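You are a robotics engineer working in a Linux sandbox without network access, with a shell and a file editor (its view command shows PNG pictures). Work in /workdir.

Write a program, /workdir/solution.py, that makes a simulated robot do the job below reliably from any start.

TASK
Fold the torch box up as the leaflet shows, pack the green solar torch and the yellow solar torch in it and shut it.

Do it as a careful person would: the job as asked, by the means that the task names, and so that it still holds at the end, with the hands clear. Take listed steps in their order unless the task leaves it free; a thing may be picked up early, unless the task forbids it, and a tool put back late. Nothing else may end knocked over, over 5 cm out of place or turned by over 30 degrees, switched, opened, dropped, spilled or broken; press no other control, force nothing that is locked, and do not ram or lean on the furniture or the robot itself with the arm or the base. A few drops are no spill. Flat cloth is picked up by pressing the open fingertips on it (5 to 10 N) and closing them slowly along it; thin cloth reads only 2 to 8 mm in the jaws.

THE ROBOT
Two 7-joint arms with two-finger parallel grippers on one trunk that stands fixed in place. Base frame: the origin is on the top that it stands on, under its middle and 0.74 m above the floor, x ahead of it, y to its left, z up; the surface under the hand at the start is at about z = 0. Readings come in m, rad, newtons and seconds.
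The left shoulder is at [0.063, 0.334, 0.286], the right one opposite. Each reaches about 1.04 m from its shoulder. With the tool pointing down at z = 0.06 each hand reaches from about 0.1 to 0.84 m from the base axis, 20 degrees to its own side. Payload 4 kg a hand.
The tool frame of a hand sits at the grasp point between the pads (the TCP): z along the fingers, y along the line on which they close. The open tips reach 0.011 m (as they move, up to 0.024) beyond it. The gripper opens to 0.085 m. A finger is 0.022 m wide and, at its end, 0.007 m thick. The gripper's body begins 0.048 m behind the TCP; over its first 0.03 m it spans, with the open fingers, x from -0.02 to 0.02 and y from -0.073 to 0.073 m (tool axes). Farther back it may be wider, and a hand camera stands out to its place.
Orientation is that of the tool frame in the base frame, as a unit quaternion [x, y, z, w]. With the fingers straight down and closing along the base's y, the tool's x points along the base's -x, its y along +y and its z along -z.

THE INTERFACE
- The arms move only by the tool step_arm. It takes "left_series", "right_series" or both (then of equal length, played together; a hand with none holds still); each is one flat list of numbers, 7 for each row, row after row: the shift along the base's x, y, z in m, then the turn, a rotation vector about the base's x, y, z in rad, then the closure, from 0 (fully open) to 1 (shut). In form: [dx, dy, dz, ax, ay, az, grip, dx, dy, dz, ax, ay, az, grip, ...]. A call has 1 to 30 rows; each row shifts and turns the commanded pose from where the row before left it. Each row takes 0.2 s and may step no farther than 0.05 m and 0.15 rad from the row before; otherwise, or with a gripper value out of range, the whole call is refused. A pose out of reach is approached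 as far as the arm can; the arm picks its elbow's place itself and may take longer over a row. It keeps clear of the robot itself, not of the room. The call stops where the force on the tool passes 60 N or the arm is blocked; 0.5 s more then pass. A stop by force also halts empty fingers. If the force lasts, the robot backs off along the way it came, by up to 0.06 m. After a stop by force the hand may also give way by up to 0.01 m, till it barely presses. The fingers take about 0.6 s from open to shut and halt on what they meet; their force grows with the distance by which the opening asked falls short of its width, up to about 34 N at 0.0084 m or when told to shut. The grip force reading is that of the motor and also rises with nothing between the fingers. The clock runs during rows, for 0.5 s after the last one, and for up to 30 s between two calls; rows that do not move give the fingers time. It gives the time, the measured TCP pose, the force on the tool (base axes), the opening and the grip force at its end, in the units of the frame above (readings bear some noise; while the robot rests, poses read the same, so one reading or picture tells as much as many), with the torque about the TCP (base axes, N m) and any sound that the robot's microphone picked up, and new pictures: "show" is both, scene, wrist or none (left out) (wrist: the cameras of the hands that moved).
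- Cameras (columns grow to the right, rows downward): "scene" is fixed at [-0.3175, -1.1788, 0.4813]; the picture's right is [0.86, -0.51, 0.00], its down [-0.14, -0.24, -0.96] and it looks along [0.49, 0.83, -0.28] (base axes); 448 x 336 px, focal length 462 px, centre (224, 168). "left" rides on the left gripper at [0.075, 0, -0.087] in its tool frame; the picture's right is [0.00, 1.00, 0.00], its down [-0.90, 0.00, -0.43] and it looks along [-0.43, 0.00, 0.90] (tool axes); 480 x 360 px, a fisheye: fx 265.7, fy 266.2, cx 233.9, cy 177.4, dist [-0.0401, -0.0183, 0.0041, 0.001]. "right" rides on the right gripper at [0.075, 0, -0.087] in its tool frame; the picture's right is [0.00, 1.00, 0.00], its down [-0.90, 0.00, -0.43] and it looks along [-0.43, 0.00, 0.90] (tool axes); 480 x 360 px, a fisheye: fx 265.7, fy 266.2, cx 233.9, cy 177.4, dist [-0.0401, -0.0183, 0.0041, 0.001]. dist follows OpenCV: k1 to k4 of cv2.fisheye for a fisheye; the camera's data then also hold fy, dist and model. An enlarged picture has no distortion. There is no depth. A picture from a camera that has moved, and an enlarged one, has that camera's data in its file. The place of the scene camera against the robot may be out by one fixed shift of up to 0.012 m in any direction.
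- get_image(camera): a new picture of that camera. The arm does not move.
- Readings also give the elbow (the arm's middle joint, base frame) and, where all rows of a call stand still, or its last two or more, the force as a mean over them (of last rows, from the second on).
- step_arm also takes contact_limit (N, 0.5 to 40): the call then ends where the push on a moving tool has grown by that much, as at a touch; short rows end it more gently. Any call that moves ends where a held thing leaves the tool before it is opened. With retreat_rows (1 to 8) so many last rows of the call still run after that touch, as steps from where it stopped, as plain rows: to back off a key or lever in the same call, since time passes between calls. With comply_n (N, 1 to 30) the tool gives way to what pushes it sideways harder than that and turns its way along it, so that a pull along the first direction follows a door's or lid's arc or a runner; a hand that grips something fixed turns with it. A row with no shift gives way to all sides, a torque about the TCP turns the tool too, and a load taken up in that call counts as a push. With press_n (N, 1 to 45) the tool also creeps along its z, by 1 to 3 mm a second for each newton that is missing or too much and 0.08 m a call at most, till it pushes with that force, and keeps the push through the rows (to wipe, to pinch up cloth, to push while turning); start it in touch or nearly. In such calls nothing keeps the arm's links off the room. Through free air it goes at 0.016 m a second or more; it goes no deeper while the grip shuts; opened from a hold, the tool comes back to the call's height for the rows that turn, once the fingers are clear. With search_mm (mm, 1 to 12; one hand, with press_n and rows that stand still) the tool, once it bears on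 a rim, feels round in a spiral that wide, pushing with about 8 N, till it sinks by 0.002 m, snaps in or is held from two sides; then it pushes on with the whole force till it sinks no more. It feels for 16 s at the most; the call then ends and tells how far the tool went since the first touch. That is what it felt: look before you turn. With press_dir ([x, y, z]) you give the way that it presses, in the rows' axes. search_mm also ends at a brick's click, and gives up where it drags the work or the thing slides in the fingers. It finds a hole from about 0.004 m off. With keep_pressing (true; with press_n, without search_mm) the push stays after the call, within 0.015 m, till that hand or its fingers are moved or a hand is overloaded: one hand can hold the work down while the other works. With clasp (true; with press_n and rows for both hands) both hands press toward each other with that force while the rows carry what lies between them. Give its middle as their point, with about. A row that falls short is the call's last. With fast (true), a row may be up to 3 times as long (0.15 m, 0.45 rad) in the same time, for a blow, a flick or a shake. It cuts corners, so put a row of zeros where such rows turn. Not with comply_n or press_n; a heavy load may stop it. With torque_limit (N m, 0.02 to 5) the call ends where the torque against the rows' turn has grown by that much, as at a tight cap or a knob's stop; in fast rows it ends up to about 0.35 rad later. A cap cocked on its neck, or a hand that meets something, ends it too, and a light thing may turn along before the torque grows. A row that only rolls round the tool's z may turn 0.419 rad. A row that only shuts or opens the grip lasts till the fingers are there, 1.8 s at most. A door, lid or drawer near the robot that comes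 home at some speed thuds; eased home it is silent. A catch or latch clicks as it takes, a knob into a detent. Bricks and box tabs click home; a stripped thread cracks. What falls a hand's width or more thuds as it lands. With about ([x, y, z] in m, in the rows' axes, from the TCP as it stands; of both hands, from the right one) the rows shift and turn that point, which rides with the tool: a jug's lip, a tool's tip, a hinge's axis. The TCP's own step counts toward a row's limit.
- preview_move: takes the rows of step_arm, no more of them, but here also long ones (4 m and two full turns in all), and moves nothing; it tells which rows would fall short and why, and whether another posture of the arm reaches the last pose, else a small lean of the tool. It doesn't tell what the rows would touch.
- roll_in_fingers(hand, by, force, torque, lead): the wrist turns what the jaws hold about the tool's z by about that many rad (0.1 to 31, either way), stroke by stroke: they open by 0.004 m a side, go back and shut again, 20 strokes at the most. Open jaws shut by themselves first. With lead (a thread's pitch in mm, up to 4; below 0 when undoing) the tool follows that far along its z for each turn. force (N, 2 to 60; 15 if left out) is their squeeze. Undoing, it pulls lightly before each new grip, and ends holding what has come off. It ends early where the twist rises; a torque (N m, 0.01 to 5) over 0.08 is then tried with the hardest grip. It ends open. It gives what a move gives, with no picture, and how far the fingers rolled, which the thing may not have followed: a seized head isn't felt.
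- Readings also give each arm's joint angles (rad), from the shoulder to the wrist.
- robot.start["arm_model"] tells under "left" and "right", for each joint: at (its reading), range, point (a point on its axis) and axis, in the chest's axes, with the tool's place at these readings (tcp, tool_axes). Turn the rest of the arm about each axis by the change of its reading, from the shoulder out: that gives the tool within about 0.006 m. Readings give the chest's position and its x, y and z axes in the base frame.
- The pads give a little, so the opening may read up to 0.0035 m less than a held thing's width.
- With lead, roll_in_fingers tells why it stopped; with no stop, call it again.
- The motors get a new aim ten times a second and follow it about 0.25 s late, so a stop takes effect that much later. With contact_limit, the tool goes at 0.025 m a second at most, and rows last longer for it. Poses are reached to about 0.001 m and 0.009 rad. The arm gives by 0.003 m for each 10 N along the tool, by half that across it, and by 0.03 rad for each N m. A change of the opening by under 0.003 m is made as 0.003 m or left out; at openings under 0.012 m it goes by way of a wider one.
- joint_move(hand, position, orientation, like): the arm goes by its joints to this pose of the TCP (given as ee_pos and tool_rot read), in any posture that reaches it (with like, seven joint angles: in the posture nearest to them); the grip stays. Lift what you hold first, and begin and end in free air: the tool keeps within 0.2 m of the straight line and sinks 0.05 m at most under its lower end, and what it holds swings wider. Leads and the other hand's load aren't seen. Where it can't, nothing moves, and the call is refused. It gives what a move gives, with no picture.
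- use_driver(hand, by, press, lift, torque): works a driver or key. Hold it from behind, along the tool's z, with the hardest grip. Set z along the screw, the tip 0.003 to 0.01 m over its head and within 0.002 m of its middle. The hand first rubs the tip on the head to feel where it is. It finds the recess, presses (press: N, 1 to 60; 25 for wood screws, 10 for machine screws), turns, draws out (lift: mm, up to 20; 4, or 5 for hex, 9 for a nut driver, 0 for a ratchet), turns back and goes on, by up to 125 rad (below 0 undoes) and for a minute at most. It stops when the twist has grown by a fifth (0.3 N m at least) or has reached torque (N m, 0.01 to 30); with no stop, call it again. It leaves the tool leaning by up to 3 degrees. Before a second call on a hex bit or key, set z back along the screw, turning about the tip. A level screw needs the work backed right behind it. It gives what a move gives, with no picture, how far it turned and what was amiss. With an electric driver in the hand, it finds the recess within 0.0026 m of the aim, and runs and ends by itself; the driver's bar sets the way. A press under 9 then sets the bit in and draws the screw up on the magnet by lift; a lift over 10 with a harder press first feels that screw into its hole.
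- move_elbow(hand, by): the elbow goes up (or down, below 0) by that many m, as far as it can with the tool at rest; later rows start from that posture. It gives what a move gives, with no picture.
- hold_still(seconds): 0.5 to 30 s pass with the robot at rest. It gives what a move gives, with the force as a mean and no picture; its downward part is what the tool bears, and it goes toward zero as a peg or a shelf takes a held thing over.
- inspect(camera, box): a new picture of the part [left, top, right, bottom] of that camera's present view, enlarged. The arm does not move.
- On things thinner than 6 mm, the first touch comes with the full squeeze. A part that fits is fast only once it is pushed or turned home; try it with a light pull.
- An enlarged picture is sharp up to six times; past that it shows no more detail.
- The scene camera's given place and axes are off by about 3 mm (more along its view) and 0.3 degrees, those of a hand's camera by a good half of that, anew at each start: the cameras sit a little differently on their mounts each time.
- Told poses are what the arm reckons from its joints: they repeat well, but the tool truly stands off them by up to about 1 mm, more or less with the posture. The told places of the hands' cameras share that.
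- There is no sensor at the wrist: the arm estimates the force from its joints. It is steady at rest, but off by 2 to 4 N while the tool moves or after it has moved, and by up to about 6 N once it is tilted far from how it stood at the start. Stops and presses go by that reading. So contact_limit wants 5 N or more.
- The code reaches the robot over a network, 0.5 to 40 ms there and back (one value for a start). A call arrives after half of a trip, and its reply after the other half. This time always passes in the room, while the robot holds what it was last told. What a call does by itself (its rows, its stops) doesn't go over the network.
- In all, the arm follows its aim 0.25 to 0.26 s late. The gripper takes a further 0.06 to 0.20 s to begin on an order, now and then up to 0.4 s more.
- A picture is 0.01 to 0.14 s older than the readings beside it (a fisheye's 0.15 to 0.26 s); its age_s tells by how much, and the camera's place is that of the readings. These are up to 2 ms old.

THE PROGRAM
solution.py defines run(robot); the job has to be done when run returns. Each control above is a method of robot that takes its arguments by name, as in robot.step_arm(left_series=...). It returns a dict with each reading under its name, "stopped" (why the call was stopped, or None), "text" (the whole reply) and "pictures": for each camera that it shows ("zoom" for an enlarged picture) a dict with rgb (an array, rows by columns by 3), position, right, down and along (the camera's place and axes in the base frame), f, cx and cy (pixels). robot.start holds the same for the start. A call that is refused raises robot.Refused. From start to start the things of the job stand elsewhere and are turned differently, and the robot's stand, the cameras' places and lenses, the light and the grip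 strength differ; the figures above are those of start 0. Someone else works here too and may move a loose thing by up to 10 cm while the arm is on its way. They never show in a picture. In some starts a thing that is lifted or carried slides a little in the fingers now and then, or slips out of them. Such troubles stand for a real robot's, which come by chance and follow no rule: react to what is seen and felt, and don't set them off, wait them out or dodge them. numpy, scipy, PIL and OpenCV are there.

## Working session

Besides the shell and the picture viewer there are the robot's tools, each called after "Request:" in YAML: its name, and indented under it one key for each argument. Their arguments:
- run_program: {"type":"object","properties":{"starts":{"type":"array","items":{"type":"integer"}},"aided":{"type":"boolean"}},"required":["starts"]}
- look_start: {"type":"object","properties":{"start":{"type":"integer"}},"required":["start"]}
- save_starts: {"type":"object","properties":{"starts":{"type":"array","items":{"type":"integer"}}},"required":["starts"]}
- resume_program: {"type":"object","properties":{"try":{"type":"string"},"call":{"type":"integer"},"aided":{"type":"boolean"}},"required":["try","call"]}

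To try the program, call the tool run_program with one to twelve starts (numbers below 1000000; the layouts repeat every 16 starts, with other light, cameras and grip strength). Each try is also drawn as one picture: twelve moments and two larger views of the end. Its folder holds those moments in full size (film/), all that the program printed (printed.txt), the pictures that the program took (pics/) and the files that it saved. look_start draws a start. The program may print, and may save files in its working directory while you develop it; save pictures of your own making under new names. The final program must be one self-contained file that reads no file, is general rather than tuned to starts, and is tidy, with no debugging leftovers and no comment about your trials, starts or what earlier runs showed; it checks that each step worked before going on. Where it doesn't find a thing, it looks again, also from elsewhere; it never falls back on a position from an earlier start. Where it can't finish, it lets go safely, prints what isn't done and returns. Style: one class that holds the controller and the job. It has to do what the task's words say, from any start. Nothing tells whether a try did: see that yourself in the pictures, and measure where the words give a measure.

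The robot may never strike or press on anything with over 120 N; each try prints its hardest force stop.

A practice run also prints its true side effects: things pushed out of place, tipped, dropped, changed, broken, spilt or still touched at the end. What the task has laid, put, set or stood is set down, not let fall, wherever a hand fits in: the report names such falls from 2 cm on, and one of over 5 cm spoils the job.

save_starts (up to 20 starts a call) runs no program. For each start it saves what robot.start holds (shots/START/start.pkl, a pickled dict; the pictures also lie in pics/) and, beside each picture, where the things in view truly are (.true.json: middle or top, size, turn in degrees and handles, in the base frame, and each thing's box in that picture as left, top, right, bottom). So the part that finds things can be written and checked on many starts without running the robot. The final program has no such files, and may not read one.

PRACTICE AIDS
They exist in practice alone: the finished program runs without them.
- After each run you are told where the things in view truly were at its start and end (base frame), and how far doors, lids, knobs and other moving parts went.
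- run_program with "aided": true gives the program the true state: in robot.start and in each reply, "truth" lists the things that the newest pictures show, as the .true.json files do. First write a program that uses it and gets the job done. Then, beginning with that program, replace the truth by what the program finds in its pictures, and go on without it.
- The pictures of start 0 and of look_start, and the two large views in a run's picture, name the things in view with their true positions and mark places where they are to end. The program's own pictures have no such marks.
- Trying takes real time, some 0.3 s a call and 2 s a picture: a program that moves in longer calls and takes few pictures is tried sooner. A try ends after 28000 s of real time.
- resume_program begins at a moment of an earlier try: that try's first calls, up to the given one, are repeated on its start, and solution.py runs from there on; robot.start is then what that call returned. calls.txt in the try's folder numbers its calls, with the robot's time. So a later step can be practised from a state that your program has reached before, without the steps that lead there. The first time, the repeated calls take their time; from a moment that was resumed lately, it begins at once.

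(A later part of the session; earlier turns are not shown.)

```bash
cd /workdir && cat src/a_head.py
```

```text
"""Fold the torch box, pack the two solar torches in it and shut it."""
import collections
import contextlib
import functools
import itertools
import re

import cv2
import numpy as np
from scipy.ndimage import minimum_filter
from scipy.spatial import cKDTree
from scipy.spatial.transform import Rotation

HANDS = ("left", "right")
UP = np.array([0.0, 0.0, 1.0])

# The blank, in m. u runs across it and v along it toward the lid, both from the middle of its floor.
CARD = 0.002
SIDE_U, WING_U, END_V, EAR_V, FLAP_V = 0.1037, 0.100, 0.082, 0.080, 0.305
WALL, FRONT, LID, FLAP, WING = 0.066, 0.135, 0.157, 0.058, 0.059
SIDES, ENDS = {1: "right", -1: "left"}, {-1: "front", 1: "back"}
# Where a finger can push the right half of the flat blank: u, v and the heading of the push.
RIM = ((0.1695, 0, 180), (0.1685, 0.1, 180), (0.1685, -0.1, 180), (0.159, 0.247, 180), (0.1, -0.185, 180),
       (0.09, 0.335, 180), (0.132, -0.1395, 90), (0.02, -0.217, 90), (0.07, 0.363, -90))

# The torch's cross sections, in m: place along it toward the head, half width, half height, height of the middle.
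TORCH = ((-0.0855, 0.020, 0.014, 0.014), (0.036, 0.022, 0.017, 0.025),
         (0.066, 0.029, 0.029, 0.029), (0.0855, 0.030, 0.030, 0.030))
TORCH_GRIP = np.array([-0.014, 0.0, 0.029])
TABLE_HALF = np.array([0.349, 0.599])

# The arm and the hand, in m.
UPPER_ARM, FOREARM, WRIST = 0.4208, 0.3143, 0.3095
TIP, PAD_HALF, PAD_THICK, OPENING = 0.0237, 0.011, 0.0075, 0.085
# The hand as balls: x, y, y for each m of opening, z, z for full closure, radius. The first three are its camera.
HAND = np.array([[0.08, 0, 0, -0.1, 0, 0.028], [0.055, 0.025, 0, -0.172, 0, 0.025], [0.055, -0.025, 0, -0.172, 0, 0.025],
                 [0, 0, 0, -0.055, 0, 0.022], [0, 0, 0, -0.09, 0, 0.04], [0, 0, 0, -0.125, 0, 0.041]]
                + [[0, side * y, side * spread, z, closing, radius] for side in (1, -1) for y, spread, z, closing, radius in
                   ((0.002, 0.5, 0.0, 0.012, 0.012), (0.003, 0.5, -0.017, 0.012, 0.013), (0.015, 0.5, -0.036, 0.01, 0.018),
                    (0.031, 0.3, -0.058, 0.014, 0.02), (0.046, 0.075, -0.08, 0.018, 0.02))])
ARM_BALLS = 20
# What the balls of upper arm and forearm grow by toward the other arm, since the elbow picks its own place.
BERTH = np.outer(np.interp(range(ARM_BALLS + len(HAND)), (0, 4, 9, 16), (0.005, 0.03, 0.03, 0)), [0, 0, 0, 1])

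# Where the left hand looks from (the right one from opposite): x, y and the heading of its camera.
NEAR_STATIONS = ((0.3, 0.55, 0), (0.28, 0.52, 90), (0.3, 0.13, 0), (0.26, 0.08, -90), (0.24, 0.1, 180))
FAR_STATIONS = ((0.45, 0.3, 0), (0.14, 0.62, 90), (-0.12, 0.58, 90), (-0.22, 0.42, 180))
# Where the box is best worked on: x, and how far from the robot's middle the way that its lid points.
TRAY_STATION, LID_STATION = (0.27, 0.06), (0.245, -0.145)
HOVER, SCANT, AMPLE = 0.07, 0.004, 0.03
POSE_SPREAD = {"x": 0.02, "y": 0.02, "yaw": 5.0}
# The grid on which drags round corners are sought, and how many of its steps a new grasp is worth.
GRID, REGRASP = np.array([0.02, 0.025, 12.0]), 12

Plan = collections.namedtuple("Plan", "room hand stroke pin filled")


class Trouble(Exception):
    """A step did not go as planned."""


# ---------------------------------------------------------------------- geometry

def unit(v):
    v = np.asarray(v, float)
    return v / (np.linalg.norm(v, axis=-1, keepdims=True) + 1e-12)


def turn(axis, degrees):
    return cv2.Rodrigues(unit(axis) * np.radians(degrees))[0]


def heading(degrees):
    return np.array([np.cos(np.radians(degrees)), np.sin(np.radians(degrees)), 0.0])


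def bearing(v):
    return np.degrees(np.arctan2(v[..., 1], v[..., 0]))


def wrap(degrees):
    return (degrees + 180.0) % 360.0 - 180.0


def raised(outward, degrees):
    """A level direction, tilted up."""
    return np.cos(np.radians(degrees)) * outward + np.sin(np.radians(degrees)) * UP


def downward(camera, lean=0.0, toward=None):
    """Tool axes with the fingers down and the camera on the given side, the wrist leaning over."""
    x, y = unit(camera[:2])
    axes = np.array([[x, y, 0.0], [y, -x, 0.0], [0.0, 0.0, -1.0]])
    return turn([-toward[1], toward[0], 0], lean) @ axes if lean else axes


def tip_reach(opening):
    """How far the fingertips stand out beyond the TCP."""
    return TIP + 0.93 * (np.sqrt(0.0568 ** 2 - (opening / 2 - 0.0052) ** 2) - 0.0566)


def shifted(keys, by):
    return [(position + by, axes, grip) for position, axes, grip in keys]


def other(hand):
    return HANDS[1 - HANDS.index(hand)]


def balls(start, end, radius, count):
    """A row of balls, each as x, y, z, radius. The ends may be stacks of points."""
    centres = np.linspace(start, end, count, axis=-2)
    return np.concatenate([centres, np.full(centres.shape[:-1] + (1,), radius)], axis=-1)


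def gap(a, b):
    """The least distance from each set of balls in a to the balls b."""
    square = (a[..., :3] ** 2).sum(-1)[..., None] + (b[:, :3] ** 2).sum(1) - 2 * a[..., :3] @ b[:, :3].T
    return (np.sqrt(np.maximum(square, 0)) - a[..., 3:] - b[:, 3]).min(axis=(-1, -2))


def clearance(a, cloud):
    """The least distance from each set of balls in a to a cloud of points, told up to 0.06 m at least."""
    return (np.minimum(cloud.query(a[..., :3], distance_upper_bound=0.12)[0], 0.12) - a[..., 3]).min(axis=-1, initial=0.12)


def specks(points):
    """Points as balls of no size."""
    return np.column_stack([points, np.zeros(len(points))])


# ---------------------------------------------------------------------- the things' shapes
# A thing is a dict: x, y and yaw, and for the box the angle of each crease that is bent.

def rim(corners):
    """Points about 0.01 m apart round a polygon."""
    corners = np.array(corners, float)
    return np.vstack([np.linspace(a, b, int(np.linalg.norm(b - a) / 0.01) + 1, endpoint=False)
                      for a, b in zip(corners, np.roll(corners, -1, axis=0))])


@functools.cache
def panels():
    """For each panel of the blank: its parent, a point of their crease, the crease's axis and its rim."""
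    def mirrored(*half):
        return [*half, *((-u, v) for u, v in reversed(half))]

    side = ((103.7, -80), (169.5, -80), (169.5, 80), (103.7, 80))
    ear = ((105, 80), (168.5, 80), (168.5, 120), (158.5, 139.5), (105, 139.5))
    wing = ((100, 153), (112, 155.5), (123, 163), (136, 178), (148, 196), (159, 217), (159, 277), (100, 300))
    table = {"floor": (None, (0, 1), mirrored((103.7, -82), (103.7, 82))),
             "front wall": ("floor", (0, -1), mirrored((103.5, -82), (103.5, -148))),
             "wall top": ("front wall", (0, -1), mirrored((102, -148), (102, -153))),
             "inner wall": ("wall top", (0, -1), mirrored((101, -153), (98, -217))),
             "back wall": ("floor", (0, 1), mirrored((103.5, 82), (103.5, 148))),
             "lid": ("back wall", (0, 1), mirrored((100, 148), (100, 305))),
             "flap": ("lid", (0, 1), mirrored((95.5, 305), (84, 363)))}
    for s, name in SIDES.items():
        table[f"{name} side"] = ("floor", (s, 0), [(s * u, v) for u, v in side])
        table[f"{name} wing"] = ("lid", (s, 0), [(s * u, v) for u, v in wing])
        for e, end in ENDS.items():
            table[f"{name} {end} ear"] = (f"{name} side", (0, e), [(s * u, e * v) for u, v in ear])
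    return {name: (parent, np.r_[outline[0], 0] / 1000, np.array([way[1], -way[0], 0.0]),
                   rim([(u / 1000, v / 1000, 0) for u, v in outline]))
            for name, (parent, way, outline) in table.items()}


def place(thing):
    return np.array([thing["x"], thing["y"], 0.0])


def pose_of(thing):
    return np.array([thing[key] for key in POSE_SPREAD])


def posed(pose):
    return {"x": pose[0], "y": pose[1], "yaw": wrap(pose[2])}


def spins(poses):
    return Rotation.from_euler("z", poses[:, 2:], degrees=True).as_matrix()


def carried(points, poses):
    """For each pose (x, y, yaw) of a thing, where the points lie that are given for it at the origin."""
    return points @ spins(poses).transpose(0, 2, 1) + poses[:, None] * [1, 1, 0]


def grid_steps(poses, pose):
    """By how many steps of the grid the poses differ from one pose, in x, y and yaw."""
    return abs(np.column_stack([poses[:, :2] - pose[:2], wrap(poses[:, 2] - pose[2])])) / GRID


def card_frames(box):
    """For each panel, the turn and shift that take it from the flat blank to where it is."""
    frames = {None: (turn(UP, box["yaw"]), place(box) + CARD / 2 * UP)}
    for name, (parent, crease, axis, _) in panels().items():
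        axes, origin = frames[parent]
        spin = turn(axis, box[name]) if box.get(name) else np.eye(3)
        frames[name] = axes @ spin, origin + axes @ (crease - spin @ crease)
    return frames


def card_faces(box):
    frames = card_frames(box)
    return [panel[3] @ frames[name][0].T + frames[name][1] for name, panel in panels().items()]


def torch_faces(torch):
    around = np.radians(np.arange(0, 360, 30))
    rings = np.array([np.column_stack([np.full(12, x), wide * np.cos(around), z + high * np.sin(around)])
                      for x, wide, high, z in TORCH]) @ turn(UP, torch["yaw"]).T + place(torch)
    return [rings[0], rings[-1]] + [np.r_[rings[:, i - 1], rings[::-1, i]] for i in range(12)]


def leaflet_faces(leaflet):
    """A sheet that leans back from its lower edge."""
    corners = [(-0.21, 0, 0), (0.21, 0, 0), (0.21, 0.153, 0.265), (-0.21, 0.153, 0.265)]
    return [rim(corners) @ turn(UP, leaflet["yaw"]).T + place(leaflet)]


def table_faces(table):
    return [np.array([(1, 1, 0), (1, -1, 0), (-1, -1, 0), (-1, 1, 0)]) * [*TABLE_HALF, 0] @ turn(UP, table["yaw"]).T + place(table)]


def covering(faces, rounds=5):
    """Points all over the faces."""
    return np.vstack([face + (face.mean(0) - face) * i / rounds for face in faces for i in range(rounds)])


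def torch_points(torch):
    return np.vstack([rim(face)[::2] for face in torch_faces(torch)[::2]])


# ---------------------------------------------------------------------- pictures
# A view is a dict: a fisheye's place, axes and lens, and for each kind of thing a map of the picture
# that holds 1 where it shows, -1 where it does not, and 0 where something may hide it.

def bend(view, angle):
    return angle * np.polyval([*view["dist"][::-1], 1.0], np.minimum(angle, 1.2) ** 2)


def project(view, points):
    local = (points - view["position"]) @ view["axes"]
    angle = np.arctan2(np.hypot(local[..., 0], local[..., 1]), local[..., 2])
    return view["centre"] + view["focal"] * unit(local[..., :2]) * bend(view, angle)[..., None]


def rays(view, pixels):
    flat = (pixels - view["centre"]) / view["focal"]
    angles = np.linspace(0, 1.5, 150)
    angle = np.interp(np.linalg.norm(flat, axis=-1, keepdims=True), bend(view, angles), angles)
    return np.concatenate([unit(flat) * np.sin(angle), np.cos(angle)], axis=-1) @ view["axes"].T


def hidden(eye, directions, screen):
    """Which of the directions from the eye meet one of the balls."""
    offsets = screen[:, :3] - eye
    square = (offsets ** 2).sum(1) - screen[:, 3] ** 2
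    return (directions @ offsets[square > 0].T > np.sqrt(square[square > 0])).any(axis=-1)


def sample(image, pixels):
    return cv2.remap(image.astype(np.float32), pixels.astype(np.float32), None, cv2.INTER_LINEAR)


def silhouette(view, faces):
    pixels = np.round(16 * project(view, np.vstack(faces))).astype(np.int32)
    mask, first = np.zeros(view["card"].shape, np.uint8), 0
    for face in faces:
        cv2.fillPoly(mask, [pixels[first:first + len(face)]], 1, shift=4)
        first += len(face)
    return mask


def colour_maps(rgb, covered):
    hsv = cv2.cvtColor(cv2.GaussianBlur(rgb.astype(np.float32) / 255, (0, 0), 0.7), cv2.COLOR_RGB2HSV)
    hue, colour, light = hsv.transpose(2, 0, 1)
    dark = cv2.dilate((light < 0.17).astype(np.uint8), np.ones((3, 3))) > 0
    card = (hue > 15) & (hue < 50) & (colour > 0.2) & (colour < 0.62)
    table = (hue > 135) & (hue < 180) & (colour > 0.2) & (light > 0.24)
    yellow = (hue > 44) & (hue < 75) & (colour > np.where(hue > 53, 0.45, 0.62))
    green = (hue > 75) & (hue < 135) & (colour > 0.52)
    torch = (yellow | green) & ~dark
    near_torch = cv2.dilate(cv2.morphologyEx(torch.astype(np.uint8), cv2.MORPH_OPEN, np.ones((3, 3))), np.ones((9, 9))) > 0
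    printed_card = cv2.morphologyEx(card.astype(np.uint8), cv2.MORPH_CLOSE, np.ones((7, 7))) > 0
    paper = (colour < 0.17) & (light > 0.72)
    kinds = {"card": (card & ~near_torch & ~dark, ~printed_card & ~near_torch & ~dark),
             "table": (table, ~table & ~card & ~near_torch & ~paper),
             "torch": (torch, card & (hue < 46) & (light > 0.3) & ~dark | table),
             "green": (green & ~dark, yellow & ~dark), "paper": (paper, table)}
    return {kind: (yes.astype(np.int8) - no) * ~covered for kind, (yes, no) in kinds.items()}


def charted(views):
    """What most of the views show at each point of the table's plane, as a view from far overhead."""
    cells = np.mgrid[-0.7:0.9:0.004, -1:1:0.004, 0:1][..., 0].transpose(1, 2, 0)
    pixels = [project(view, cells) for view in views]
    chart = {"cells": cells, "position": np.array([0, 0, 100.0]), "axes": np.array([[0, 1, 0], [1, 0, 0], [0, 0, -1.0]]),
             "centre": np.array([1, 0.7]) / 0.004, "focal": 100 / 0.004, "dist": []}
    for kind in ("card", "table", "torch", "paper"):
        chart[kind] = np.clip(sum(sample(view[kind], p) for view, p in zip(views, pixels)).round(), -1, 1).astype(np.int8)
    chart["table"][chart["table"] < 0] = -5
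    return chart


def overlap(views, kind, faces):
    """By how many pixels those that bear the faces out outnumber those that speak against them."""
    return sum(int((silhouette(view, faces).view(np.int8) * view[kind]).sum(dtype=np.int32)) for view in views)


def agreement(views, kind, faces):
    """The share of the telling pixels that bear the faces out, and the number of those that do."""
    seen = np.concatenate([view[kind][silhouette(view, faces) > 0] for view in views])
    return (seen > 0).sum() / max((seen != 0).sum(), 1), (seen > 0).sum()


def strays(views, faces):
    """The number of pixels of card that hang together with the faces but lie well outside them."""
    count = 0
    for view in views:
        model = silhouette(view, faces)
        labels = cv2.connectedComponents(cv2.morphologyEx((view["card"] > 0).astype(np.uint8), cv2.MORPH_OPEN, np.ones((5, 5))))[1]
        count += (np.isin(labels, labels[(model > 0) & (labels > 0)]) & (cv2.dilate(model, np.ones((9, 9))) == 0)).sum()
    return count


def settle(views, kind, shape, starts, step, finest, creases=()):
    """Shift, turn and bend a thing, from each of the starts, till it covers its colour best."""
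    best = None
    for thing in starts:
        score, size = overlap(views, kind, shape(thing)), step
        while size >= finest:
            before = score
            for key, scale in itertools.product(("x", "y", "yaw", *creases), (1, -1)):
                trial = {**thing, key: thing[key] + scale * size * (1 if key in "xy" else 400)}
                trial_score = overlap(views, kind, shape(trial))
                if trial_score > score + 60 * (key in creases):
                    thing, score = trial, trial_score
            size /= 1 if score > before else 2
        if best is None or score > best[0]:
            best = score, thing
    return {**best[1], "yaw": wrap(best[1]["yaw"])}


def remounted(view, change):
    """The view with its camera shifted and turned a little, in the camera's own axes."""
    return {**view, "position": view["position"] + view["axes"] @ change[:3],
            "axes": view["axes"] @ cv2.Rodrigues(np.array(change[3:], float))[0]}


def edge_offsets(view, faces, reach):
    """Along the model's outline: which rim points lie on it, its normals, and how far out the card's edge shows."""
    points = project(view, np.vstack(faces))
    ahead = project(view, np.vstack([np.roll(face, -1, axis=0) for face in faces]))
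    index = np.tile(np.arange(len(points)), 2)
    normals = unit(np.r_[ahead - points, points - ahead])[:, ::-1] * [1, -1]
    steps = np.arange(-reach, reach + 1)
    lines = ((points + ahead) / 2)[index, None] + steps[:, None] * normals[:, None]
    model, seen = sample(silhouette(view, faces), lines), sample(view["card"], lines)
    good = ((model[:, steps < -1] > 0.5).all(1) & (model[:, steps > 1] < 0.5).all(1)
            & (sample(view["card"] != 0, lines) > 0.9).all(1) & (seen[:, 0] > 0.9) & (seen[:, -1] < -0.9))
    return index[good], normals[good], seen[good].sum(1) / 2


def fit_card(views, box, spreads, mount_spread=1e-6):
    """Lay the model's outline on the card's edges. Returns the box and a correction for each hand's camera."""
    def middles(values):
        return np.vstack([(face + np.roll(face, -1, axis=0)) / 2 for face in card_faces(values)])

    def moved(change):
        return {**box, **{key: box[key] + change[i] for i, key in enumerate(spreads)}}

    mounts = {hand: slice(len(spreads) + 6 * i, len(spreads) + 6 * i + 6) for i, hand in enumerate(HANDS)}
    scale = np.r_[list(spreads.values()), np.tile(np.repeat([1.0, 1.7], 3), 2) * mount_spread, 0.5]
    change = np.zeros(len(scale))
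    for reach in (12, 8, 5, 5):
        points = middles(moved(change))
        nudged = [middles(moved(change + nudge)) for nudge in 0.01 * np.diag(scale)[:len(spreads)]]
        rows, errors = [np.eye(len(scale))], [-change / scale]
        for told in views:
            mount = mounts[told["hand"]]
            view = remounted(told, change[mount])
            index, normals, offsets = edge_offsets(view, card_faces(moved(change)), reach)
            pixels = project(view, points[index])
            slopes = np.zeros((len(scale), len(index), 2))
            slopes[:len(spreads)] = [project(view, p[index]) - pixels for p in nudged]
            slopes[mount] = [project(remounted(view, nudge), points[index]) - pixels for nudge in 0.01 * np.diag(scale[mount])]
            slopes[-1] = 0.01 * scale[-1] * normals
            offsets = offsets - change[-1]
            weights = 0.7 / np.sqrt(1 + (5 * offsets / reach) ** 2)
            rows.append(100 * (slopes * normals).sum(2).T * weights[:, None])
            errors.append(offsets * weights)
        change += scale * np.linalg.lstsq(np.vstack(rows), np.concatenate(errors), rcond=None)[0]
    return moved(change), {hand: change[mount] for hand, mount in mounts.items()}
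```

```bash
cd /workdir && cat src/b_motion.py src/c_look.py
```

```text
class TorchPacker:
    def __init__(self, robot):
        self.robot, self.reading = robot, robot.start
        self.aim = {hand: self.pose(hand) for hand in HANDS}
        self.grip = {hand: float(np.clip(1 - self.width(hand) / OPENING, 0, 1)) for hand in HANDS}
        self.shoulder = {hand: np.r_[robot.start["arm_model"][hand]["point"][0][:2], robot.start["chest position"][2]]
                         for hand in HANDS}
        self.column = {hand: balls(self.shoulder[hand] * [1, 1, 0], self.shoulder[hand], 0.05, 7) for hand in HANDS}
        self.post = np.vstack([[[0, 0, 0.0, 0.052], [0, 0, 0.035, 0.05]],
                               balls([0.052, 0, 0.11], [-0.08, 0, 0.11], 0.025, 6),
                               balls([0, 0, 0.1], [-0.12, 0, 0.85], 0.022, 22)])
        self.mount = {hand: np.zeros(6) for hand in HANDS}
        self.camera = {}
        self.holding = dict.fromkeys(HANDS)
        self.box, self.torches, self.packed = None, [], []
        self.table = None
        self.leaflet, self.footprint = cKDTree(np.zeros((0, 3))), np.zeros((0, 4))
        self.outcomes = [{}]
        self.attempt = self.clicks = 0
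        self.wary = True

    # ------------------------------------------------------------------ readings and rows

    def pose(self, hand):
        return (np.array(self.reading[hand + "_ee_pos"]),
                Rotation.from_quat(self.reading[hand + "_tool_rot"]).as_matrix())

    def width(self, hand):
        return self.reading[hand + "_grip_width"]

    def force(self, hand):
        return np.array(self.reading[hand + "_ft_force"])

    def call(self, name, **arguments):
        try:
            reply = getattr(self.robot, name)(**arguments)
        except self.robot.Refused as refusal:
            raise Trouble(f"the robot refused {name}: {refusal}") from refusal
        if "left_ee_pos" in reply:
            self.reading = reply
        self.clicks += sum(line.count("click") for line in reply["text"].splitlines() if line.startswith("heard"))
        return reply

    def divided(self, hand, keys, step, swing):
        """A key for each row on the way through the keys: (position, axes) or (position, axes, grip), None for no change."""
        path = [(*self.aim[hand], self.grip[hand])]
        for key in keys:
            position, axes, grip = path[-1]
            shift = np.zeros(3) if key[0] is None else key[0] - position
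            spin = np.zeros(3) if key[1] is None else Rotation.from_matrix(key[1] @ axes.T).as_rotvec()
            closing = key[2] - grip if len(key) > 2 else 0.0
            count = int(np.ceil(max(np.linalg.norm(shift) / step, np.linalg.norm(spin) / swing, 0.5) - 1e-6))
            path += [(position + part * shift, cv2.Rodrigues(part * spin)[0] @ axes, grip + part * closing)
                     for part in np.arange(1, count + 1) / count]
        return path[1:]

    def move(self, hand, keys, step=0.04, swing=0.14, rest=0, **options):
        """Play the keys. Tells whether the call ended at a touch that was asked for."""
        path = self.divided(hand, [*keys, *[(None, None)] * rest], step, swing)
        while path:
            part, path = path[:30], path[30:]
            rows = [[*(b[0] - a[0]), *Rotation.from_matrix(b[1] @ a[1].T).as_rotvec(), np.clip(b[2], 0, 1)]
                    for a, b in zip([self.aim[hand], *part], part)]
            reply = self.call("step_arm", **{hand + "_series": np.ravel(rows).tolist()}, **options)
            stop = reply["stopped"] or ("short of its aim" if "out of reach" in reply["text"] else "")
            row = re.search(r"row (\d+)", stop)
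            done = min(int(row[1]), len(part)) - 1 if row else len(part) - 1
            self.aim[hand], self.grip[hand] = self.pose(hand) if stop else part[done][:2], part[done][2]
            if "as much as was asked" in stop:
                return True
            if "left the tool" in stop and not self.holding[hand]:
                path = self.divided(hand, part[done + 1:] + path or part[-1:], step, swing)
            elif stop:
                raise Trouble(f"the {hand} hand was {stop}")
        return False

    def shift(self, hand, by, **options):
        return self.move(hand, [(self.aim[hand][0] + by, None)], **options)

    def lower(self, hand, *keys):
        """Go down to a pose at which nothing should be in the way."""
        if self.move(hand, keys, contact_limit=12):
            raise Trouble(f"something is in the way of the {hand} hand")

    def set_grip(self, hand, grip):
        self.move(hand, [(None, None, grip)], rest=2)

    def take_hold(self, hand, what, *grips):
        self.holding[hand] = what
        self.move(hand, [(None, None, grip) for grip in grips], rest=3)

    def release(self, hand, grip):
        self.set_grip(hand, grip)
        self.holding[hand] = None

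    def wait(self, seconds):
        self.call("hold_still", seconds=seconds)

    # ------------------------------------------------------------------ the arms' own shape

    def posture(self, hand, positions, axes):
        """For each pose, with the elbow up: the elbow, the last joint's roll and the slack to the joints' ends."""
        offset = positions - WRIST * axes[..., 2] - self.shoulder[hand]
        span, line = np.linalg.norm(offset, axis=-1), unit(offset)
        reach = np.clip(span, 0.2, 0.73)[..., None]
        foot = (UPPER_ARM ** 2 - FOREARM ** 2 + reach ** 2) / (2 * reach)
        elbow = foot * line + np.sqrt(UPPER_ARM ** 2 - foot ** 2) * unit(UP - line[..., 2:] * line)
        wrist_bend = np.arccos(np.clip((unit(offset - elbow) * axes[..., 2]).sum(-1), -1, 1))
        camera = axes[..., 0] + axes[..., 2, :1] * (axes[..., 2] - UP) / (1 - axes[..., 2, 2:])
        roll = np.radians(wrap(bearing(camera) - bearing(line)))
        slack = np.min([span - 0.243, 0.72 - span, 0.1 * (2.0 - wrist_bend), 0.1 * (2.85 - abs(roll)),
                        0.1 * (2.8 - abs(np.radians(bearing(line)))), np.linalg.norm(offset[..., :2], axis=-1) - 0.14], axis=0)
        return self.shoulder[hand] + elbow, roll, slack

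    def arm(self, hand, positions, axes, grips, elbows):
        """For each pose, the balls of the arm and then those of the hand."""
        wrists, grips = positions - WRIST * axes[..., 2], np.asarray(grips)[..., None]
        local = np.stack(np.broadcast_arrays(HAND[:, 0], HAND[:, 1] + HAND[:, 2] * (1 - grips) * OPENING,
                                             HAND[:, 3] + HAND[:, 4] * grips), axis=-1)
        centres = positions[..., None, :] + local @ np.swapaxes(axes, -1, -2)
        return np.concatenate([balls(self.shoulder[hand] + 0 * elbows, elbows, 0.052, 9), balls(elbows, wrists, 0.05, 7),
                               balls(wrists, positions - 0.165 * axes[..., 2], 0.046, 4),
                               np.concatenate([centres, 0 * centres[..., :1] + HAND[:, 5:]], axis=-1)], axis=-2)

    def shape(self, hand, keys, chained=True):
        """For each key, the balls that the arm fills and its room to its own ends and to what stands fixed."""
        positions, axes, grips = (np.array(part) for part in zip(*keys))
        elbows, roll, slack = self.posture(hand, positions, axes)
        if chained:
            slack[1:][abs(np.diff(roll)) > np.pi] = -1.0
        filled = self.arm(hand, positions, axes, grips, elbows)
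        columns = np.minimum(gap(filled[:, ARM_BALLS - 4:], self.column[hand]), gap(filled, self.column[other(hand)]))
        round_post = np.maximum(positions[:, 0] + 0.05, positions[:, 1] * np.sign(self.shoulder[hand][1]))
        return filled, np.min([slack, columns - 0.006, gap(filled, self.post), clearance(filled, self.leaflet), round_post], axis=0)

    def standing(self, hand):
        """The balls that the arm fills now."""
        return self.arm(hand, *self.pose(hand), self.grip[hand], np.array(self.reading[hand + "_elbow"]))

    def fixtures(self):
        return np.vstack([self.post, *self.column.values()])

    # ------------------------------------------------------------------ ways through the air

    def sweep(self, hand, points, first_axes, last_axes):
        """Poses along a polyline; the hand spins the way that its last joint has room for."""
        points = np.array(points)
        run = np.r_[0, np.cumsum(np.linalg.norm(np.diff(points, axis=0), axis=1) + 1e-6)]
        leans, rolls = [], []
        for point, axes in ((points[0], first_axes), (points[-1], last_axes)):
            leans.append(unit(np.cross(-UP, axes[:, 2])) * np.arccos(np.clip(-axes[2, 2], -1, 1)))
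            wrist, tool = (bearing(point - back * axes[:, 2] - self.shoulder[hand]) for back in (WRIST, 0))
            rolls.append(wrap(bearing(cv2.Rodrigues(-leans[-1])[0] @ axes[:, 0]) - wrist) + wrap(wrist - tool))
        count = int(np.ceil(max(run[-1] / 0.04, abs(rolls[1] - rolls[0]) / 15,
                                np.linalg.norm(leans[1] - leans[0]) / 0.12, 1)))
        poses = []
        for part in np.arange(1, count + 1) / count:
            point = np.array([np.interp(part * run[-1], run, points[:, i]) for i in range(3)])
            camera = heading(bearing(point - self.shoulder[hand]) + rolls[0] + part * (rolls[1] - rolls[0]))
            poses.append((point, cv2.Rodrigues(leans[0] + part * (leans[1] - leans[0]))[0] @ downward(camera)))
        return poses

    def route(self, hand, start, goal, obstacle, load=None):
        """The shortest way up, across and down from one key to another that clears the other arm's balls, or None.

        load holds the points of what the hand carries, in the tool's axes; that stays over the table."""
        things, obstacle = cKDTree(self.things()), obstacle + BERTH
        ends, slack = self.shape(hand, [start, goal], chained=False)
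        wanted = min(0.02, slack.min() - 0.004, gap(ends + BERTH, obstacle).min() - 0.004)
        ways = []
        for height in (0.12, 0.17, 0.23, 0.29, 0.35):
            first, last = (np.r_[end[0][:2], max(end[0][2], height)] for end in (start, goal))
            angles = np.linspace(*(bearing(p - self.shoulder[hand]) for p in (first, last)), 7)[1:-1]
            ways.append([first, last])
            ways += [[first, np.array([x, y, (first[2] + last[2]) / 2]), last]
                     for x, y in itertools.product((0.12, 0.2, 0.28, 0.36, 0.44), np.arange(-0.6, 0.61, 0.1))]
            ways += [[first, *(self.shoulder[hand] * [1, 1, 0] + radius * heading(a) + UP * first[2] for a in angles), last]
                     for radius in (0.27, 0.31, 0.36)]
        ways.sort(key=lambda way: np.linalg.norm(np.diff([start[0], *way, goal[0]], axis=0), axis=1).sum())
        best, best_room = None, min(0.0, wanted - 0.004)
        for way in ways:
            air = [(way[0], start[1], start[2])] + [(*pose, goal[2]) for pose in self.sweep(hand, way, start[1], goal[1])]
            filled, slack = self.shape(hand, air + [goal])
            room = min(slack.min(), gap(filled + BERTH, obstacle).min(), clearance(filled[:-1], things).min() + wanted - 0.02)
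            if load is not None and room > best_room:
                borne = specks(np.vstack([position + load @ axes.T for position, axes, _ in air]))
                middles = borne[:, :3].reshape(len(air), -1, 3).mean(1)
                support = self.support(middles)
                room = min(room, gap(borne, np.vstack([obstacle, self.fixtures()])) + 0.01,
                           clearance(borne, things), clearance(borne, self.leaflet),
                           max(0.03 + support.min() - min(0.05, support[0], support[-1]), 0.008))
            if room >= wanted:
                return air + [goal]
            if room > best_room:
                best, best_room = air + [goal], room
        return best

    def travel(self, hand, position, axes, grip=None, load=None):
        """Bring the hand through the air to a pose that is itself in the air, in legs after which the elbow catches up."""
        self.aim[hand] = self.pose(hand)
        goal = np.array(position, float), axes, self.grip[hand] if grip is None else grip
        keys = self.route(hand, (*self.aim[hand], self.grip[hand]), goal, self.standing(other(hand)), load)
        if keys is None:
            raise Trouble(f"there is no clear way for the {hand} hand")
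        low = position[2] < 0.2
        swings = [bearing(key[0] - self.shoulder[hand]) for key in keys[:len(keys) - low]]
        legs = np.cumsum(abs(np.diff(swings, prepend=swings[0]))) // 40
        for leg in np.unique(legs):
            self.move(hand, [keys[i] for i in np.flatnonzero(legs == leg)], step=0.045 if load is None else 0.03, swing=0.148)
            self.raise_elbow(hand)
        if low:
            self.lower(hand, goal)
        if np.linalg.norm(self.pose(hand)[0] - position) > 0.002:
            self.aim[hand] = self.pose(hand)
            self.move(hand, [goal], step=0.02)
        self.raise_elbow(hand)

    def raise_elbow(self, hand):
        if np.linalg.norm(self.posture(hand, *self.aim[hand])[0] - self.reading[hand + "_elbow"]) > 0.04:
            self.call("move_elbow", hand=hand, by=0.3)

    def home(self, hand):
        side = np.sign(self.shoulder[hand][1])
        return self.shoulder[hand] * [1, 1, 0] + 0.38 * heading(50 * side) + 0.22 * UP, downward(heading(50 * side)), 1.0

    def go_home(self, hand):
        if np.linalg.norm(self.pose(hand)[0] - self.home(hand)[0]) > 0.01:
            if self.route(hand, (*self.pose(hand), self.grip[hand]), self.home(hand), self.standing(other(hand))) is None:
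                self.travel(other(hand), *self.home(other(hand)))
            self.travel(hand, *self.home(hand))
        if abs(self.reading[hand + "_joint angles"][2]) > 0.5:
            with contextlib.suppress(Trouble):
                self.straighten(hand, *self.home(hand)[:2])

    def straighten(self, hand, position, axes):
        like = [-np.radians(50), 0.2, 0, 1.8, 0, 1.3, 0]
        self.call("joint_move", hand=hand, position=[float(x) for x in position],
                  orientation=Rotation.from_matrix(axes).as_quat().tolist(), like=like)
        self.aim[hand] = self.pose(hand)

    def unwind(self, hand):
        """From any posture, bring an arm to its own side with the elbow up and the camera outward."""
        x, y, _ = self.aim[hand][0]
        self.move(hand, [((x, y, 0.36), None), ((min(x, 0.38), y, 0.36), None, 1.0)])
        position, axes, _ = self.home(hand)
        self.straighten(hand, position + 0.1 * UP, axes)

    # ------------------------------------------------------------------ looking

    def screen(self, hand, own):
        """The balls that may hide things from a hand's camera, given those of its own arm."""
        return np.vstack([np.vstack([self.fixtures(), self.standing(other(hand)), own[:ARM_BALLS]]) + [0, 0, 0, 0.008],
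                          own[ARM_BALLS + 3:]])

    def view(self, hand):
        self.move(hand, [(None, None)], rest=1)
        picture = self.call("get_image", camera=hand)["pictures"][hand]
        view = remounted({"hand": hand, "position": np.array(picture["position"]), "dist": list(picture["dist"]),
                          "axes": np.column_stack([picture["right"], picture["down"], picture["along"]]),
                          "centre": np.array([picture["cx"], picture["cy"]]),
                          "focal": np.array([picture["f"], picture["fy"]])}, self.mount[hand])
        position, axes = self.pose(hand)
        self.camera[hand] = {**view, "position": (view["position"] - position) @ axes, "axes": axes.T @ view["axes"]}
        height, width = picture["rgb"].shape[:2]
        pixels = np.stack(np.meshgrid(np.arange(0.5, width, 2), np.arange(0.5, height, 2)), axis=-1)
        covered = hidden(view["position"], rays(view, pixels), self.screen(hand, self.standing(hand)))
        return {**view, **colour_maps(picture["rgb"], covered.repeat(2, 0).repeat(2, 1)[:height, :width])}

    def look(self, spot, targets, before=()):
        """A view from above the spot that shows as many of the targets as can be, from elsewhere than before."""
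        options = []
        for hand, angle, dx, dy in itertools.product(HANDS, range(0, 360, 90), (0, 0.06, -0.06, 0.12), (0, 0.08, -0.08, 0.16, -0.16)):
            camera, way = self.camera[hand], heading(self.box["yaw"] + angle)
            axes, eye = downward(way, 10, -way), spot * [1, 1, 0] + 0.02 * way + [dx, dy, 0.39]
            key = eye - axes @ camera["position"], axes, 1.0
            filled, slack = self.shape(hand, [key])
            if min(slack[0], gap(filled[0], self.shape(other(hand), [self.home(other(hand))])[0][0])) < 0.015:
                continue
            pixels = project({**camera, "position": eye, "axes": axes @ camera["axes"]}, targets)
            shown = (abs(pixels - camera["centre"]) < camera["centre"] - 8).all(1)
            shown &= ~hidden(eye, unit(targets - eye), np.vstack([self.fixtures(), filled[0, :ARM_BALLS], filled[0, ARM_BALLS + 3:]]))
            again = sum(view["hand"] == hand and view["axes"][:, 0] @ axes[:, 1] > 0.7 for view in before)
            options.append((shown.mean() - np.hypot(dx, dy) - again - 0.15 * np.linalg.norm(key[0] - self.pose(hand)[0]), hand, key))
        if not options:
            raise Trouble("no hand can look there")
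        _, hand, key = max(options, key=lambda option: option[0])
        self.go_home(other(hand))
        self.travel(hand, *key)
        return self.view(hand)

    def overview(self, stations):
        """Views from high stations, each given for the left hand as x, y and the camera's heading."""
        views = []
        for hand in HANDS:
            side = np.sign(self.shoulder[hand][1])
            self.go_home(other(hand))
            for x, y, camera in stations:
                key = np.array([x, side * y, 0.33]), downward(heading(side * camera)), 1.0
                if self.shape(hand, [key])[1][0] > 0.01:
                    self.travel(hand, *key)
                    views.append(self.view(hand))
        return views

    def survey(self):
        """Find the table, the blank, the leaflet and the torches, and correct the cameras' mounts on the blank."""
        views = []
        for stations in (NEAR_STATIONS, FAR_STATIONS):
            views += self.overview(stations)
            chart = charted(views)
            self.table = settle([chart], "table", table_faces, [{"x": 0, "y": 0, "yaw": yaw} for yaw in (0, 60, 120)], 0.08, 0.001)
            self.find_leaflet(chart, views)
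            card = chart["cells"][(chart["card"] > 0) & (self.support(chart["cells"]) > 0)]
            x, y, _ = np.median(card, axis=0) if len(card) else np.zeros(3)
            box = settle([chart], "card", card_faces, [{"x": x, "y": y, "yaw": yaw} for yaw in range(0, 360, 30)], 0.04, 0.002)
            if agreement([chart], "card", card_faces(box))[0] > 0.92:
                self.box, mount = fit_card(views, box, POSE_SPREAD, 0.0015)
                self.mount = {hand: self.mount[hand] + mount[hand] for hand in HANDS}
                views = [remounted(view, mount[view["hand"]]) for view in views]
                self.torches = self.search_torches(views)
                if len(self.torches) == 2:
                    return
        raise Trouble("the torches are not both in sight" if self.box else "the blank is not in sight")

    def support(self, points):
        """How far inside the table's edge the points lie."""
        return (TABLE_HALF - abs((points[..., :3] - place(self.table)) @ turn(UP, self.table["yaw"])[:, :2])).min(axis=-1)

    def find_leaflet(self, chart, views):
        paper = cv2.morphologyEx((chart["paper"] > 0).astype(np.uint8), cv2.MORPH_OPEN, np.ones((3, 3))) > 0
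        points = chart["cells"][paper & (self.support(chart["cells"]) > 0.01)]
        if len(points) > 300:
            x, y, _ = np.median(points, axis=0)
            starts = [{"x": x, "y": y, "yaw": self.table["yaw"] + yaw} for yaw in range(0, 360, 90)]
            faces = leaflet_faces(settle(views, "paper", leaflet_faces, starts, 0.04, 0.002))
            self.leaflet, self.footprint = cKDTree(covering(faces, 12)), specks(faces[0][::2] * [1, 1, 0])

    def search_torches(self, views):
        """The torches that the views show on the table, at most two, the greener one first."""
        chart = charted(views)
        coloured = (chart["torch"] > 0) & (self.support(chart["cells"]) > 0.005)
        count, labels = cv2.connectedComponents(cv2.morphologyEx(coloured.astype(np.uint8), cv2.MORPH_CLOSE, np.ones((7, 7))))
        blobs = sorted((chart["cells"][labels == label] for label in range(1, count)), key=len, reverse=True)
        found = []
        for blob in [blob for blob in blobs if len(blob) > 40][:5] * 2:
            near = [view for view in views if (sample(view["torch"], project(view, blob[None, ::5] + 0.02 * UP)) > 0).any()]
            if len(found) < 2 and near:
                spots = blob[len(blob) // 8::len(blob) // 4]
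                starts = [{"x": x, "y": y, "yaw": yaw} for x, y, _ in spots for yaw in range(0, 360, 60)]
                torch = settle(near, "torch", torch_faces, starts, 0.03, 0.003)
                share, pixels = agreement(near, "torch", torch_faces(torch))
                if share > 0.85 and pixels > 500 and self.support(place(torch)) > 0.01:
                    found.append((-overlap(near, "green", torch_faces(torch)) / pixels, torch))
                    views = [{**view, "torch": np.where(silhouette(view, torch_faces(torch)), np.int8(-1), view["torch"])}
                             for view in views]
        return [torch for _, torch in sorted(found, key=lambda pair: pair[0])]

    def see_box(self, v=0.04):
        """Look at the box anew, from above v: where it is, which of the outcomes came about, and how its panels stand."""
        def likeliest(pose):
            return max(({**guess, **pose} for guess in guesses),
                       key=lambda b: overlap(views, "card", card_faces(b)) + 100 * ({**guesses[0], **pose} == b))

        views, guesses = [], [{**self.box, **outcome} for outcome in self.outcomes]
        creases = [name for name in ("back wall", "lid") if name in self.outcomes[0]]
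        for again in range(3):
            views.append(self.look(self.at(0, v), np.vstack(card_faces(guesses[0]))[::4], views))
            starts = [{**guess, "x": guess["x"] + dx, "y": guess["y"] + dy} for guess in (guesses[0], likeliest({}))
                      for dx, dy in itertools.product((0, -0.07, 0.07)[:1 + 2 * again], repeat=2)]
            box = settle(views, "card", card_faces, starts, 0.02, 0.002)
            box = settle(views, "card", card_faces, [likeliest({key: box[key] for key in POSE_SPREAD})], 0.016, 0.002, creases)
            box = fit_card(views, box, {**POSE_SPREAD, **self.loose(box)})[0]
            share, pixels = agreement(views, "card", card_faces(box))
            if share > 0.92 and pixels > 8000 and strays(views, card_faces(box)) < 0.12 * pixels:
                self.box, self.outcomes = box, [{}]
                return views
        raise Trouble("the box does not look as it should")

    @staticmethod
    def loose(box):
        """The creases whose angle may differ from what was last known, and by how many degrees."""
        locked = box.get("inner wall") == 90
        spreads = {}
        for name in panels():
            if box.get(name) and not (name.endswith("ear") and box[name] > 45) and name not in ("wall top", "inner wall"):
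                spreads[name] = 0.7 if locked and (name.endswith("side") or name == "front wall") else 4.0
        return spreads

    def check_box(self, hand):
        """With a hand about to go down: make sure that nobody has moved the box."""
        if self.wary:
            views = [self.view(hand)]
            box = settle(views, "card", card_faces, [self.box], 0.032, 0.004)
            gain = overlap(views, "card", card_faces(box)) - overlap(views, "card", card_faces(self.box))
            if gain > 3000 and np.linalg.norm(place(box) - place(self.box)) > 0.01:
                self.wary = False
                raise Trouble("the box is not where it was")

    def sort_torches(self, torches):
        """Tell the torches that are yet to be packed from those that are: one alone has to leave room for the other."""
        self.torches, self.packed = [], []
        local = [(torch_points(torch) - place(self.box)) @ turn(UP, self.box["yaw"]) for torch in torches]
        within = [self.angle("inner wall") == 90 and (abs(points[:, :2]) < [SIDE_U + 0.004, END_V + 0.004]).all() for points in local]
        for torch, points, inside in zip(torches, local, within):
            if inside and (all(within) or points[:, 1].max() < 0.02 or points[:, 1].min() > 0.004):
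                self.packed.append((points[:, 1].mean(), wrap(torch["yaw"] - self.box["yaw"])))
            else:
                self.torches.append(torch)

    def see_torches(self):
        """Find both torches anew, from above where they were or else from all round."""
        views = [self.look(place(torch), torch_points(torch)) for torch in self.torches]
        views.append(self.look(place(self.box), card_faces(self.box)[0], views))
        for stations in ((), NEAR_STATIONS, FAR_STATIONS):
            views += self.overview(stations) if stations else []
            torches = self.search_torches(views)
            if len(torches) == 2:
                return self.sort_torches(torches)
        raise Trouble("the torches are not both in sight")
```

```bash
cd /workdir && cat dev/w.py dev/x.py dev/ed.py; ls dev runs | tr '\n' ' '
```

```text
# ---------------------------------------------------------------- dev wrapper
import pickle, time, base64, traceback
np.set_printoptions(precision=3, suppress=True, linewidth=200)
STATE = None
def log(*a):
    with open('log.txt', 'a') as f: print(*a, file=f)
def short(n): return ''.join(w[0] for w in n.split()) if ' ' in n else n
class Dev(TorchPacker):
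    n = 0; maxf = 0
    def call(self, name, **a):
        try: r = super().call(name, **a)
        finally: self.n += 1
        if r.get('truth'):
            self.fresh = {t['name'].replace('torch box ', '').replace('lid ', ''): t for t in r['truth']}
        if name == 'step_arm':
            f = max(np.linalg.norm(self.force(h)) for h in HANDS); self.maxf = max(self.maxf, f)
            if r['stopped']: log('   [%d] stop:' % self.n, r['stopped'][:110])
        for l in r['text'].split('\n'):
            if l.startswith('heard'): log('   [%d]' % self.n, l)
            if 'out of reach' in l and name == 'step_arm': log('   [%d]' % self.n, l[:300], [(h, self.pose(h)[0], self.reading[h + '_joint angles']) for h in HANDS])
        return r
    def compare(self):
        T = getattr(self, 'fresh', {}); out = []
        if 'torch box' in T:
            b = T['torch box']; out.append('err(%.1f,%.1f,%.1f) tilt %s' % (1000 * (self.box['x'] - b['centre'][0]), 1000 * (self.box['y'] - b['centre'][1]), wrap(self.box['yaw'] - b['yaw']), b.get('tilt')))
        last = getattr(self, 'last', {}); self.last = dict(last)
        for p in panels():
            pair = (round(self.angle(p)), round(T[p]['now']) if p in T and 'now' in T[p] else None); o = last.get(p, (0, 0))
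            if abs(pair[0] - o[0]) > 1 or (pair[1] is not None and abs(pair[1] - (o[1] or 0)) > 1): out.append('%s=%s/%s' % (short(p), *pair)); self.last[p] = pair
        return '(%.3f,%.3f,%.1f) ' % (self.box['x'], self.box['y'], self.box['yaw']) + ' '.join(out)
    def see_box(self, *a):
        v = super().see_box(*a); log('  #%d see%d' % (self.n, len(v)), self.compare(), "ag %.3f st %.3f F%.0f" % (agreement(v, "card", card_faces(self.box))[0], strays(v, card_faces(self.box)) / agreement(v, "card", card_faces(self.box))[1], self.maxf)); self.maxf = 0; return v
    def survey(self):
        super().survey(); log('#%d survey' % self.n, self.compare(), 'table', np.array(list(self.table.values())), 'torches', [np.array(list(t.values())) for t in self.torches], 'leaflet', self.leaflet.data[[0, 43]][:, :2].ravel() if self.leaflet.n else None)
    def see_torches(self):
        super().see_torches(); log('  #%d torches' % self.n, [np.array([t['x'], t['y'], t['yaw']]) for t in self.torches], self.packed)
    def pin(self, plan, *a):
        super().pin(plan, *a); h = other(plan.hand); self.pinnote = 'pin %.0fN lean %.0f' % (self.force(h)[2], np.degrees(np.arccos(-plan.pin[1][2, 2])))
        if self.force(h)[2] < 11: log('   [%d]' % self.n, self.pinnote)
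    def prepare(self, *a, **k):
        p = super().prepare(*a, **k); self.note = '%s%.0f' % (p.hand[0], p.room * 1000); return p
    def take_hold(self, hand, what, *g):
        super().take_hold(hand, what, *g)
        if isinstance(what, tuple):
            T = getattr(self, 'fresh', {}); t = min((t for k, t in T.items() if 'solar torch' in k), key=lambda t: np.linalg.norm(t['centre'] - what[0]), default=None)
            log('  #%d grasp %s w=%.1f' % (self.n, hand, 1000 * self.width(hand)), what[0], t and 'local err %s' % ((what[0] - t['centre']) @ turn(UP, t['yaw'] + 90) * 1000 - [-14, 0, 5]).round(1))
    def insist(self, what, finished, step):
        if finished(): return
        state = {k: v for k, v in self.__dict__.items() if k not in ('robot', 'reading', 'fresh')}
        pickle.dump(state, open('state_%d.pkl' % self.n, 'wb')); n0 = self.n; self.note = ''
        try: super().insist(what, finished, step)
        finally: log('%d-%d %s: %s tries %d t=%.0f' % (n0, self.n, what, self.note, self.attempt + 1, self.reading['time']))
        if what == globals().get('STOP'): raise Trouble('stop')
_print = print
def print(*a, **k):
    if 'file' not in k: log('!!', *a)
    _print(*a, **k)
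def run(robot):
    if STATE:
        j = Dev.__new__(Dev); j.__dict__.update(pickle.loads(base64.b64decode(STATE))); j.robot, j.reading = robot, robot.start
        j.unwind = j.survey = lambda *a: None
        insist = j.insist
        def first(*a):
            j.__dict__.pop('unwind', 0); j.__dict__.pop('survey', 0); j.__dict__.pop('insist', 0); insist(*a)
        j.insist = first
    else: j = Dev(robot)
    try: j.work()
    except Exception: log(traceback.format_exc()); raise
def _pry(self, hand, approach, lift, release):
    move = self.move; inward = unit(lift[0][0] - approach[-1][0]); notes = []
    def m(h, keys, **k):
        r = move(h, keys, **k)
        if k.get('step') in (0.003, 0.008):
            d = (self.aim[h][0] - self.pose(h)[0]) * 1000; notes.append('%.1f' % (d @ inward) + ('/%.1f' % d[2] if not notes else ''))
        return r
    self.move = m
    try: return TorchPacker.pry_up(self, hand, approach, lift, release)
    finally: del self.move; log('   [%d] pry' % self.n, ' '.join(notes))
Dev.pry_up = _pry
def _push(self, keys, hand, poses):
    log('  #%d push' % self.n, hand, poses[0], '->', poses[-1]); TorchPacker.push(self, keys, hand, poses); log('  !! pushed', pose_of(self.box))
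Dev.push = _push
def _straighten(self, hand, *a):
    q = self.reading[hand + '_joint angles']; TorchPacker.straighten(self, hand, *a)
    if abs(q[2]) > 1.2 and self.n > 10: log('   [%d] untwist' % self.n, hand, q[:3], '->', self.reading[hand + '_joint angles'][:3], a[0])
Dev.straighten = _straighten
def _raise_elbow(self, hand):
    q = self.reading[hand + '_joint angles']; TorchPacker.raise_elbow(self, hand); r = self.reading[hand + '_joint angles']
    if abs(r[2]) > 1.2: log('   [%d] twisted' % self.n, hand, q[:3], '->', r[:3], self.aim[hand][0])
Dev.raise_elbow = _raise_elbow
def resume(robot, n0):
    j = Dev.__new__(Dev); j.__dict__.update(pickle.loads(base64.b64decode(STATE))); j.robot, j.reading = robot, robot.start
    j.n = n0; j.aim = {h: j.pose(h) for h in HANDS}; j.grip = {h: 1.0 if j.width(h) < 0.003 else 1 - j.width(h) / OPENING for h in HANDS}
    j.attempt = 0
    return j
def st(j, tag, names, hand, cams=('scene',)):
    F, w, g, p = j.force(hand).round(0), 1000 * j.width(hand), j.reading[hand + '_grasp_force'], j.pose(hand)[0]
    T = {}
    for c in cams: j.call('get_image', camera=c); T.update(getattr(j, 'fresh', {}))
    _print('#%d' % j.n, tag, [T[n].get('now') if n in T else None for n in names], 'loc', ((p - place(j.box)) @ turn(UP, j.box['yaw']) * 1000).round(1), 'F', F, 'w %.1f g %.1f' % (w, g), 'clicks', j.clicks)
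    return T
def true_box(j, cam='scene'):
    j.call('get_image', camera=cam); b = j.fresh['torch box']
    j.box.update(x=b['centre'][0], y=b['centre'][1], yaw=b['yaw'])
    for p in panels():
        if p in j.fresh and 'now' in j.fresh[p]: j.box[p] = j.fresh[p]['now']
def trace(j, names, every=2, cams=('scene',), limit=0.02, least=4):
    move = j.move
    def traced(hand, keys, step=0.04, **k):
        if len(keys) < least or step > limit: return move(hand, keys, step=step, **k)
        for i in range(0, len(keys), every):
            r = move(hand, keys[i:i + every], step=step, **k); T = st(j, 'k%d' % (i + every - 1), names, hand, cams)
            b = T.get('torch box')
            if b:
                d = ((np.array(b['centre']) - place(j.box)) @ turn(UP, j.box['yaw']) * 1000).round()
                if np.linalg.norm(d[:2]) > 2.5 or b.get('tilt'): _print('       box', d, round(wrap(b['yaw'] - j.box['yaw'])), b.get('tilt'))
            if r: return r
        return False
    j.move = traced
def sub(path, old, new):
    s = open(path).read(); assert s.count(old) == 1, (path, old, s.count(old)); open(path, 'w').write(s.replace(old, new))
def cut(path, a, b, new=''):
    s = open(path).read(); i = s.index(a); j = s.index(b, i); open(path, 'w').write(s[:i] + new + s[j:])
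A, B, C, D, E = (f'/workdir/src/{n}.py' for n in ('a_head', 'b_motion', 'c_look', 'd_plan', 'e_steps'))
dev: aid.py card.py col.py dump.py e1.py e2.py e3.py e4.py e5.py e6.py e7.py ed.py lib.py main_v1.py map8.py off.py rnd.py rooms.py rs.sh sim.py src_v2 src_v3 src_v4 st.py st2.py survey.py t1.py t2.py t3.py t4.py t5.py t6.py vt.py w.py worlds.pkl worlds.py x.py  runs: 002_start4 003_start0 004_start3 005_start3 006_start9 007_start9 008_start9 009_start9 010_start4 011_start4 012_start2 013_start2 014_start2 015_start12 016_start12 017_start12 018_start12 019_start12 020_start12 021_start12 022_start12 023_start12 024_start12 025_start12 026_start12 027_start12 028_start12 029_start12 030_start12 031_start12 032_start12 033_start12 034_start12 035_start12 036_start12 037_start12 038_start12 039_start12 040_start12 041_start12 042_start12 043_start0 043_start14 043_start23 043_start8 044_start16 044_start28 045_start28 046_start28 047_start28 048_start28 049_start16 050_start17 050_start18 050_start19 050_start20 051_start18 052_start18 053_start20 054_start18 054_start19 054_start21 054_start22 055_start22 056_start23 056_start25 056_start26 056_start27 056_start29 056_start30 057_start26 058_start25 059_start25 060_start25 061_start31 061_start32 061_start41 061_start42 061_start44 061_start45 062_start26 062_start33 062_start36 062_start41 063_start36 064_start8 065_start101 065_start114 065_start131 065_start142 066_start24 067_start24 068_start24 069_start24 070_start24 071_start24 072_start160 072_start161 072_start162 072_start163 072_start164 072_start167 072_start169 072_start170 073_start167 074_start167 075_start167 076_start167 077_start167 078_start167 079_start167 080_start167 081_start167 082_start167 083_start167 084_start165 084_start168 084_start171 084_start173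 084_start174 085_start168 
```

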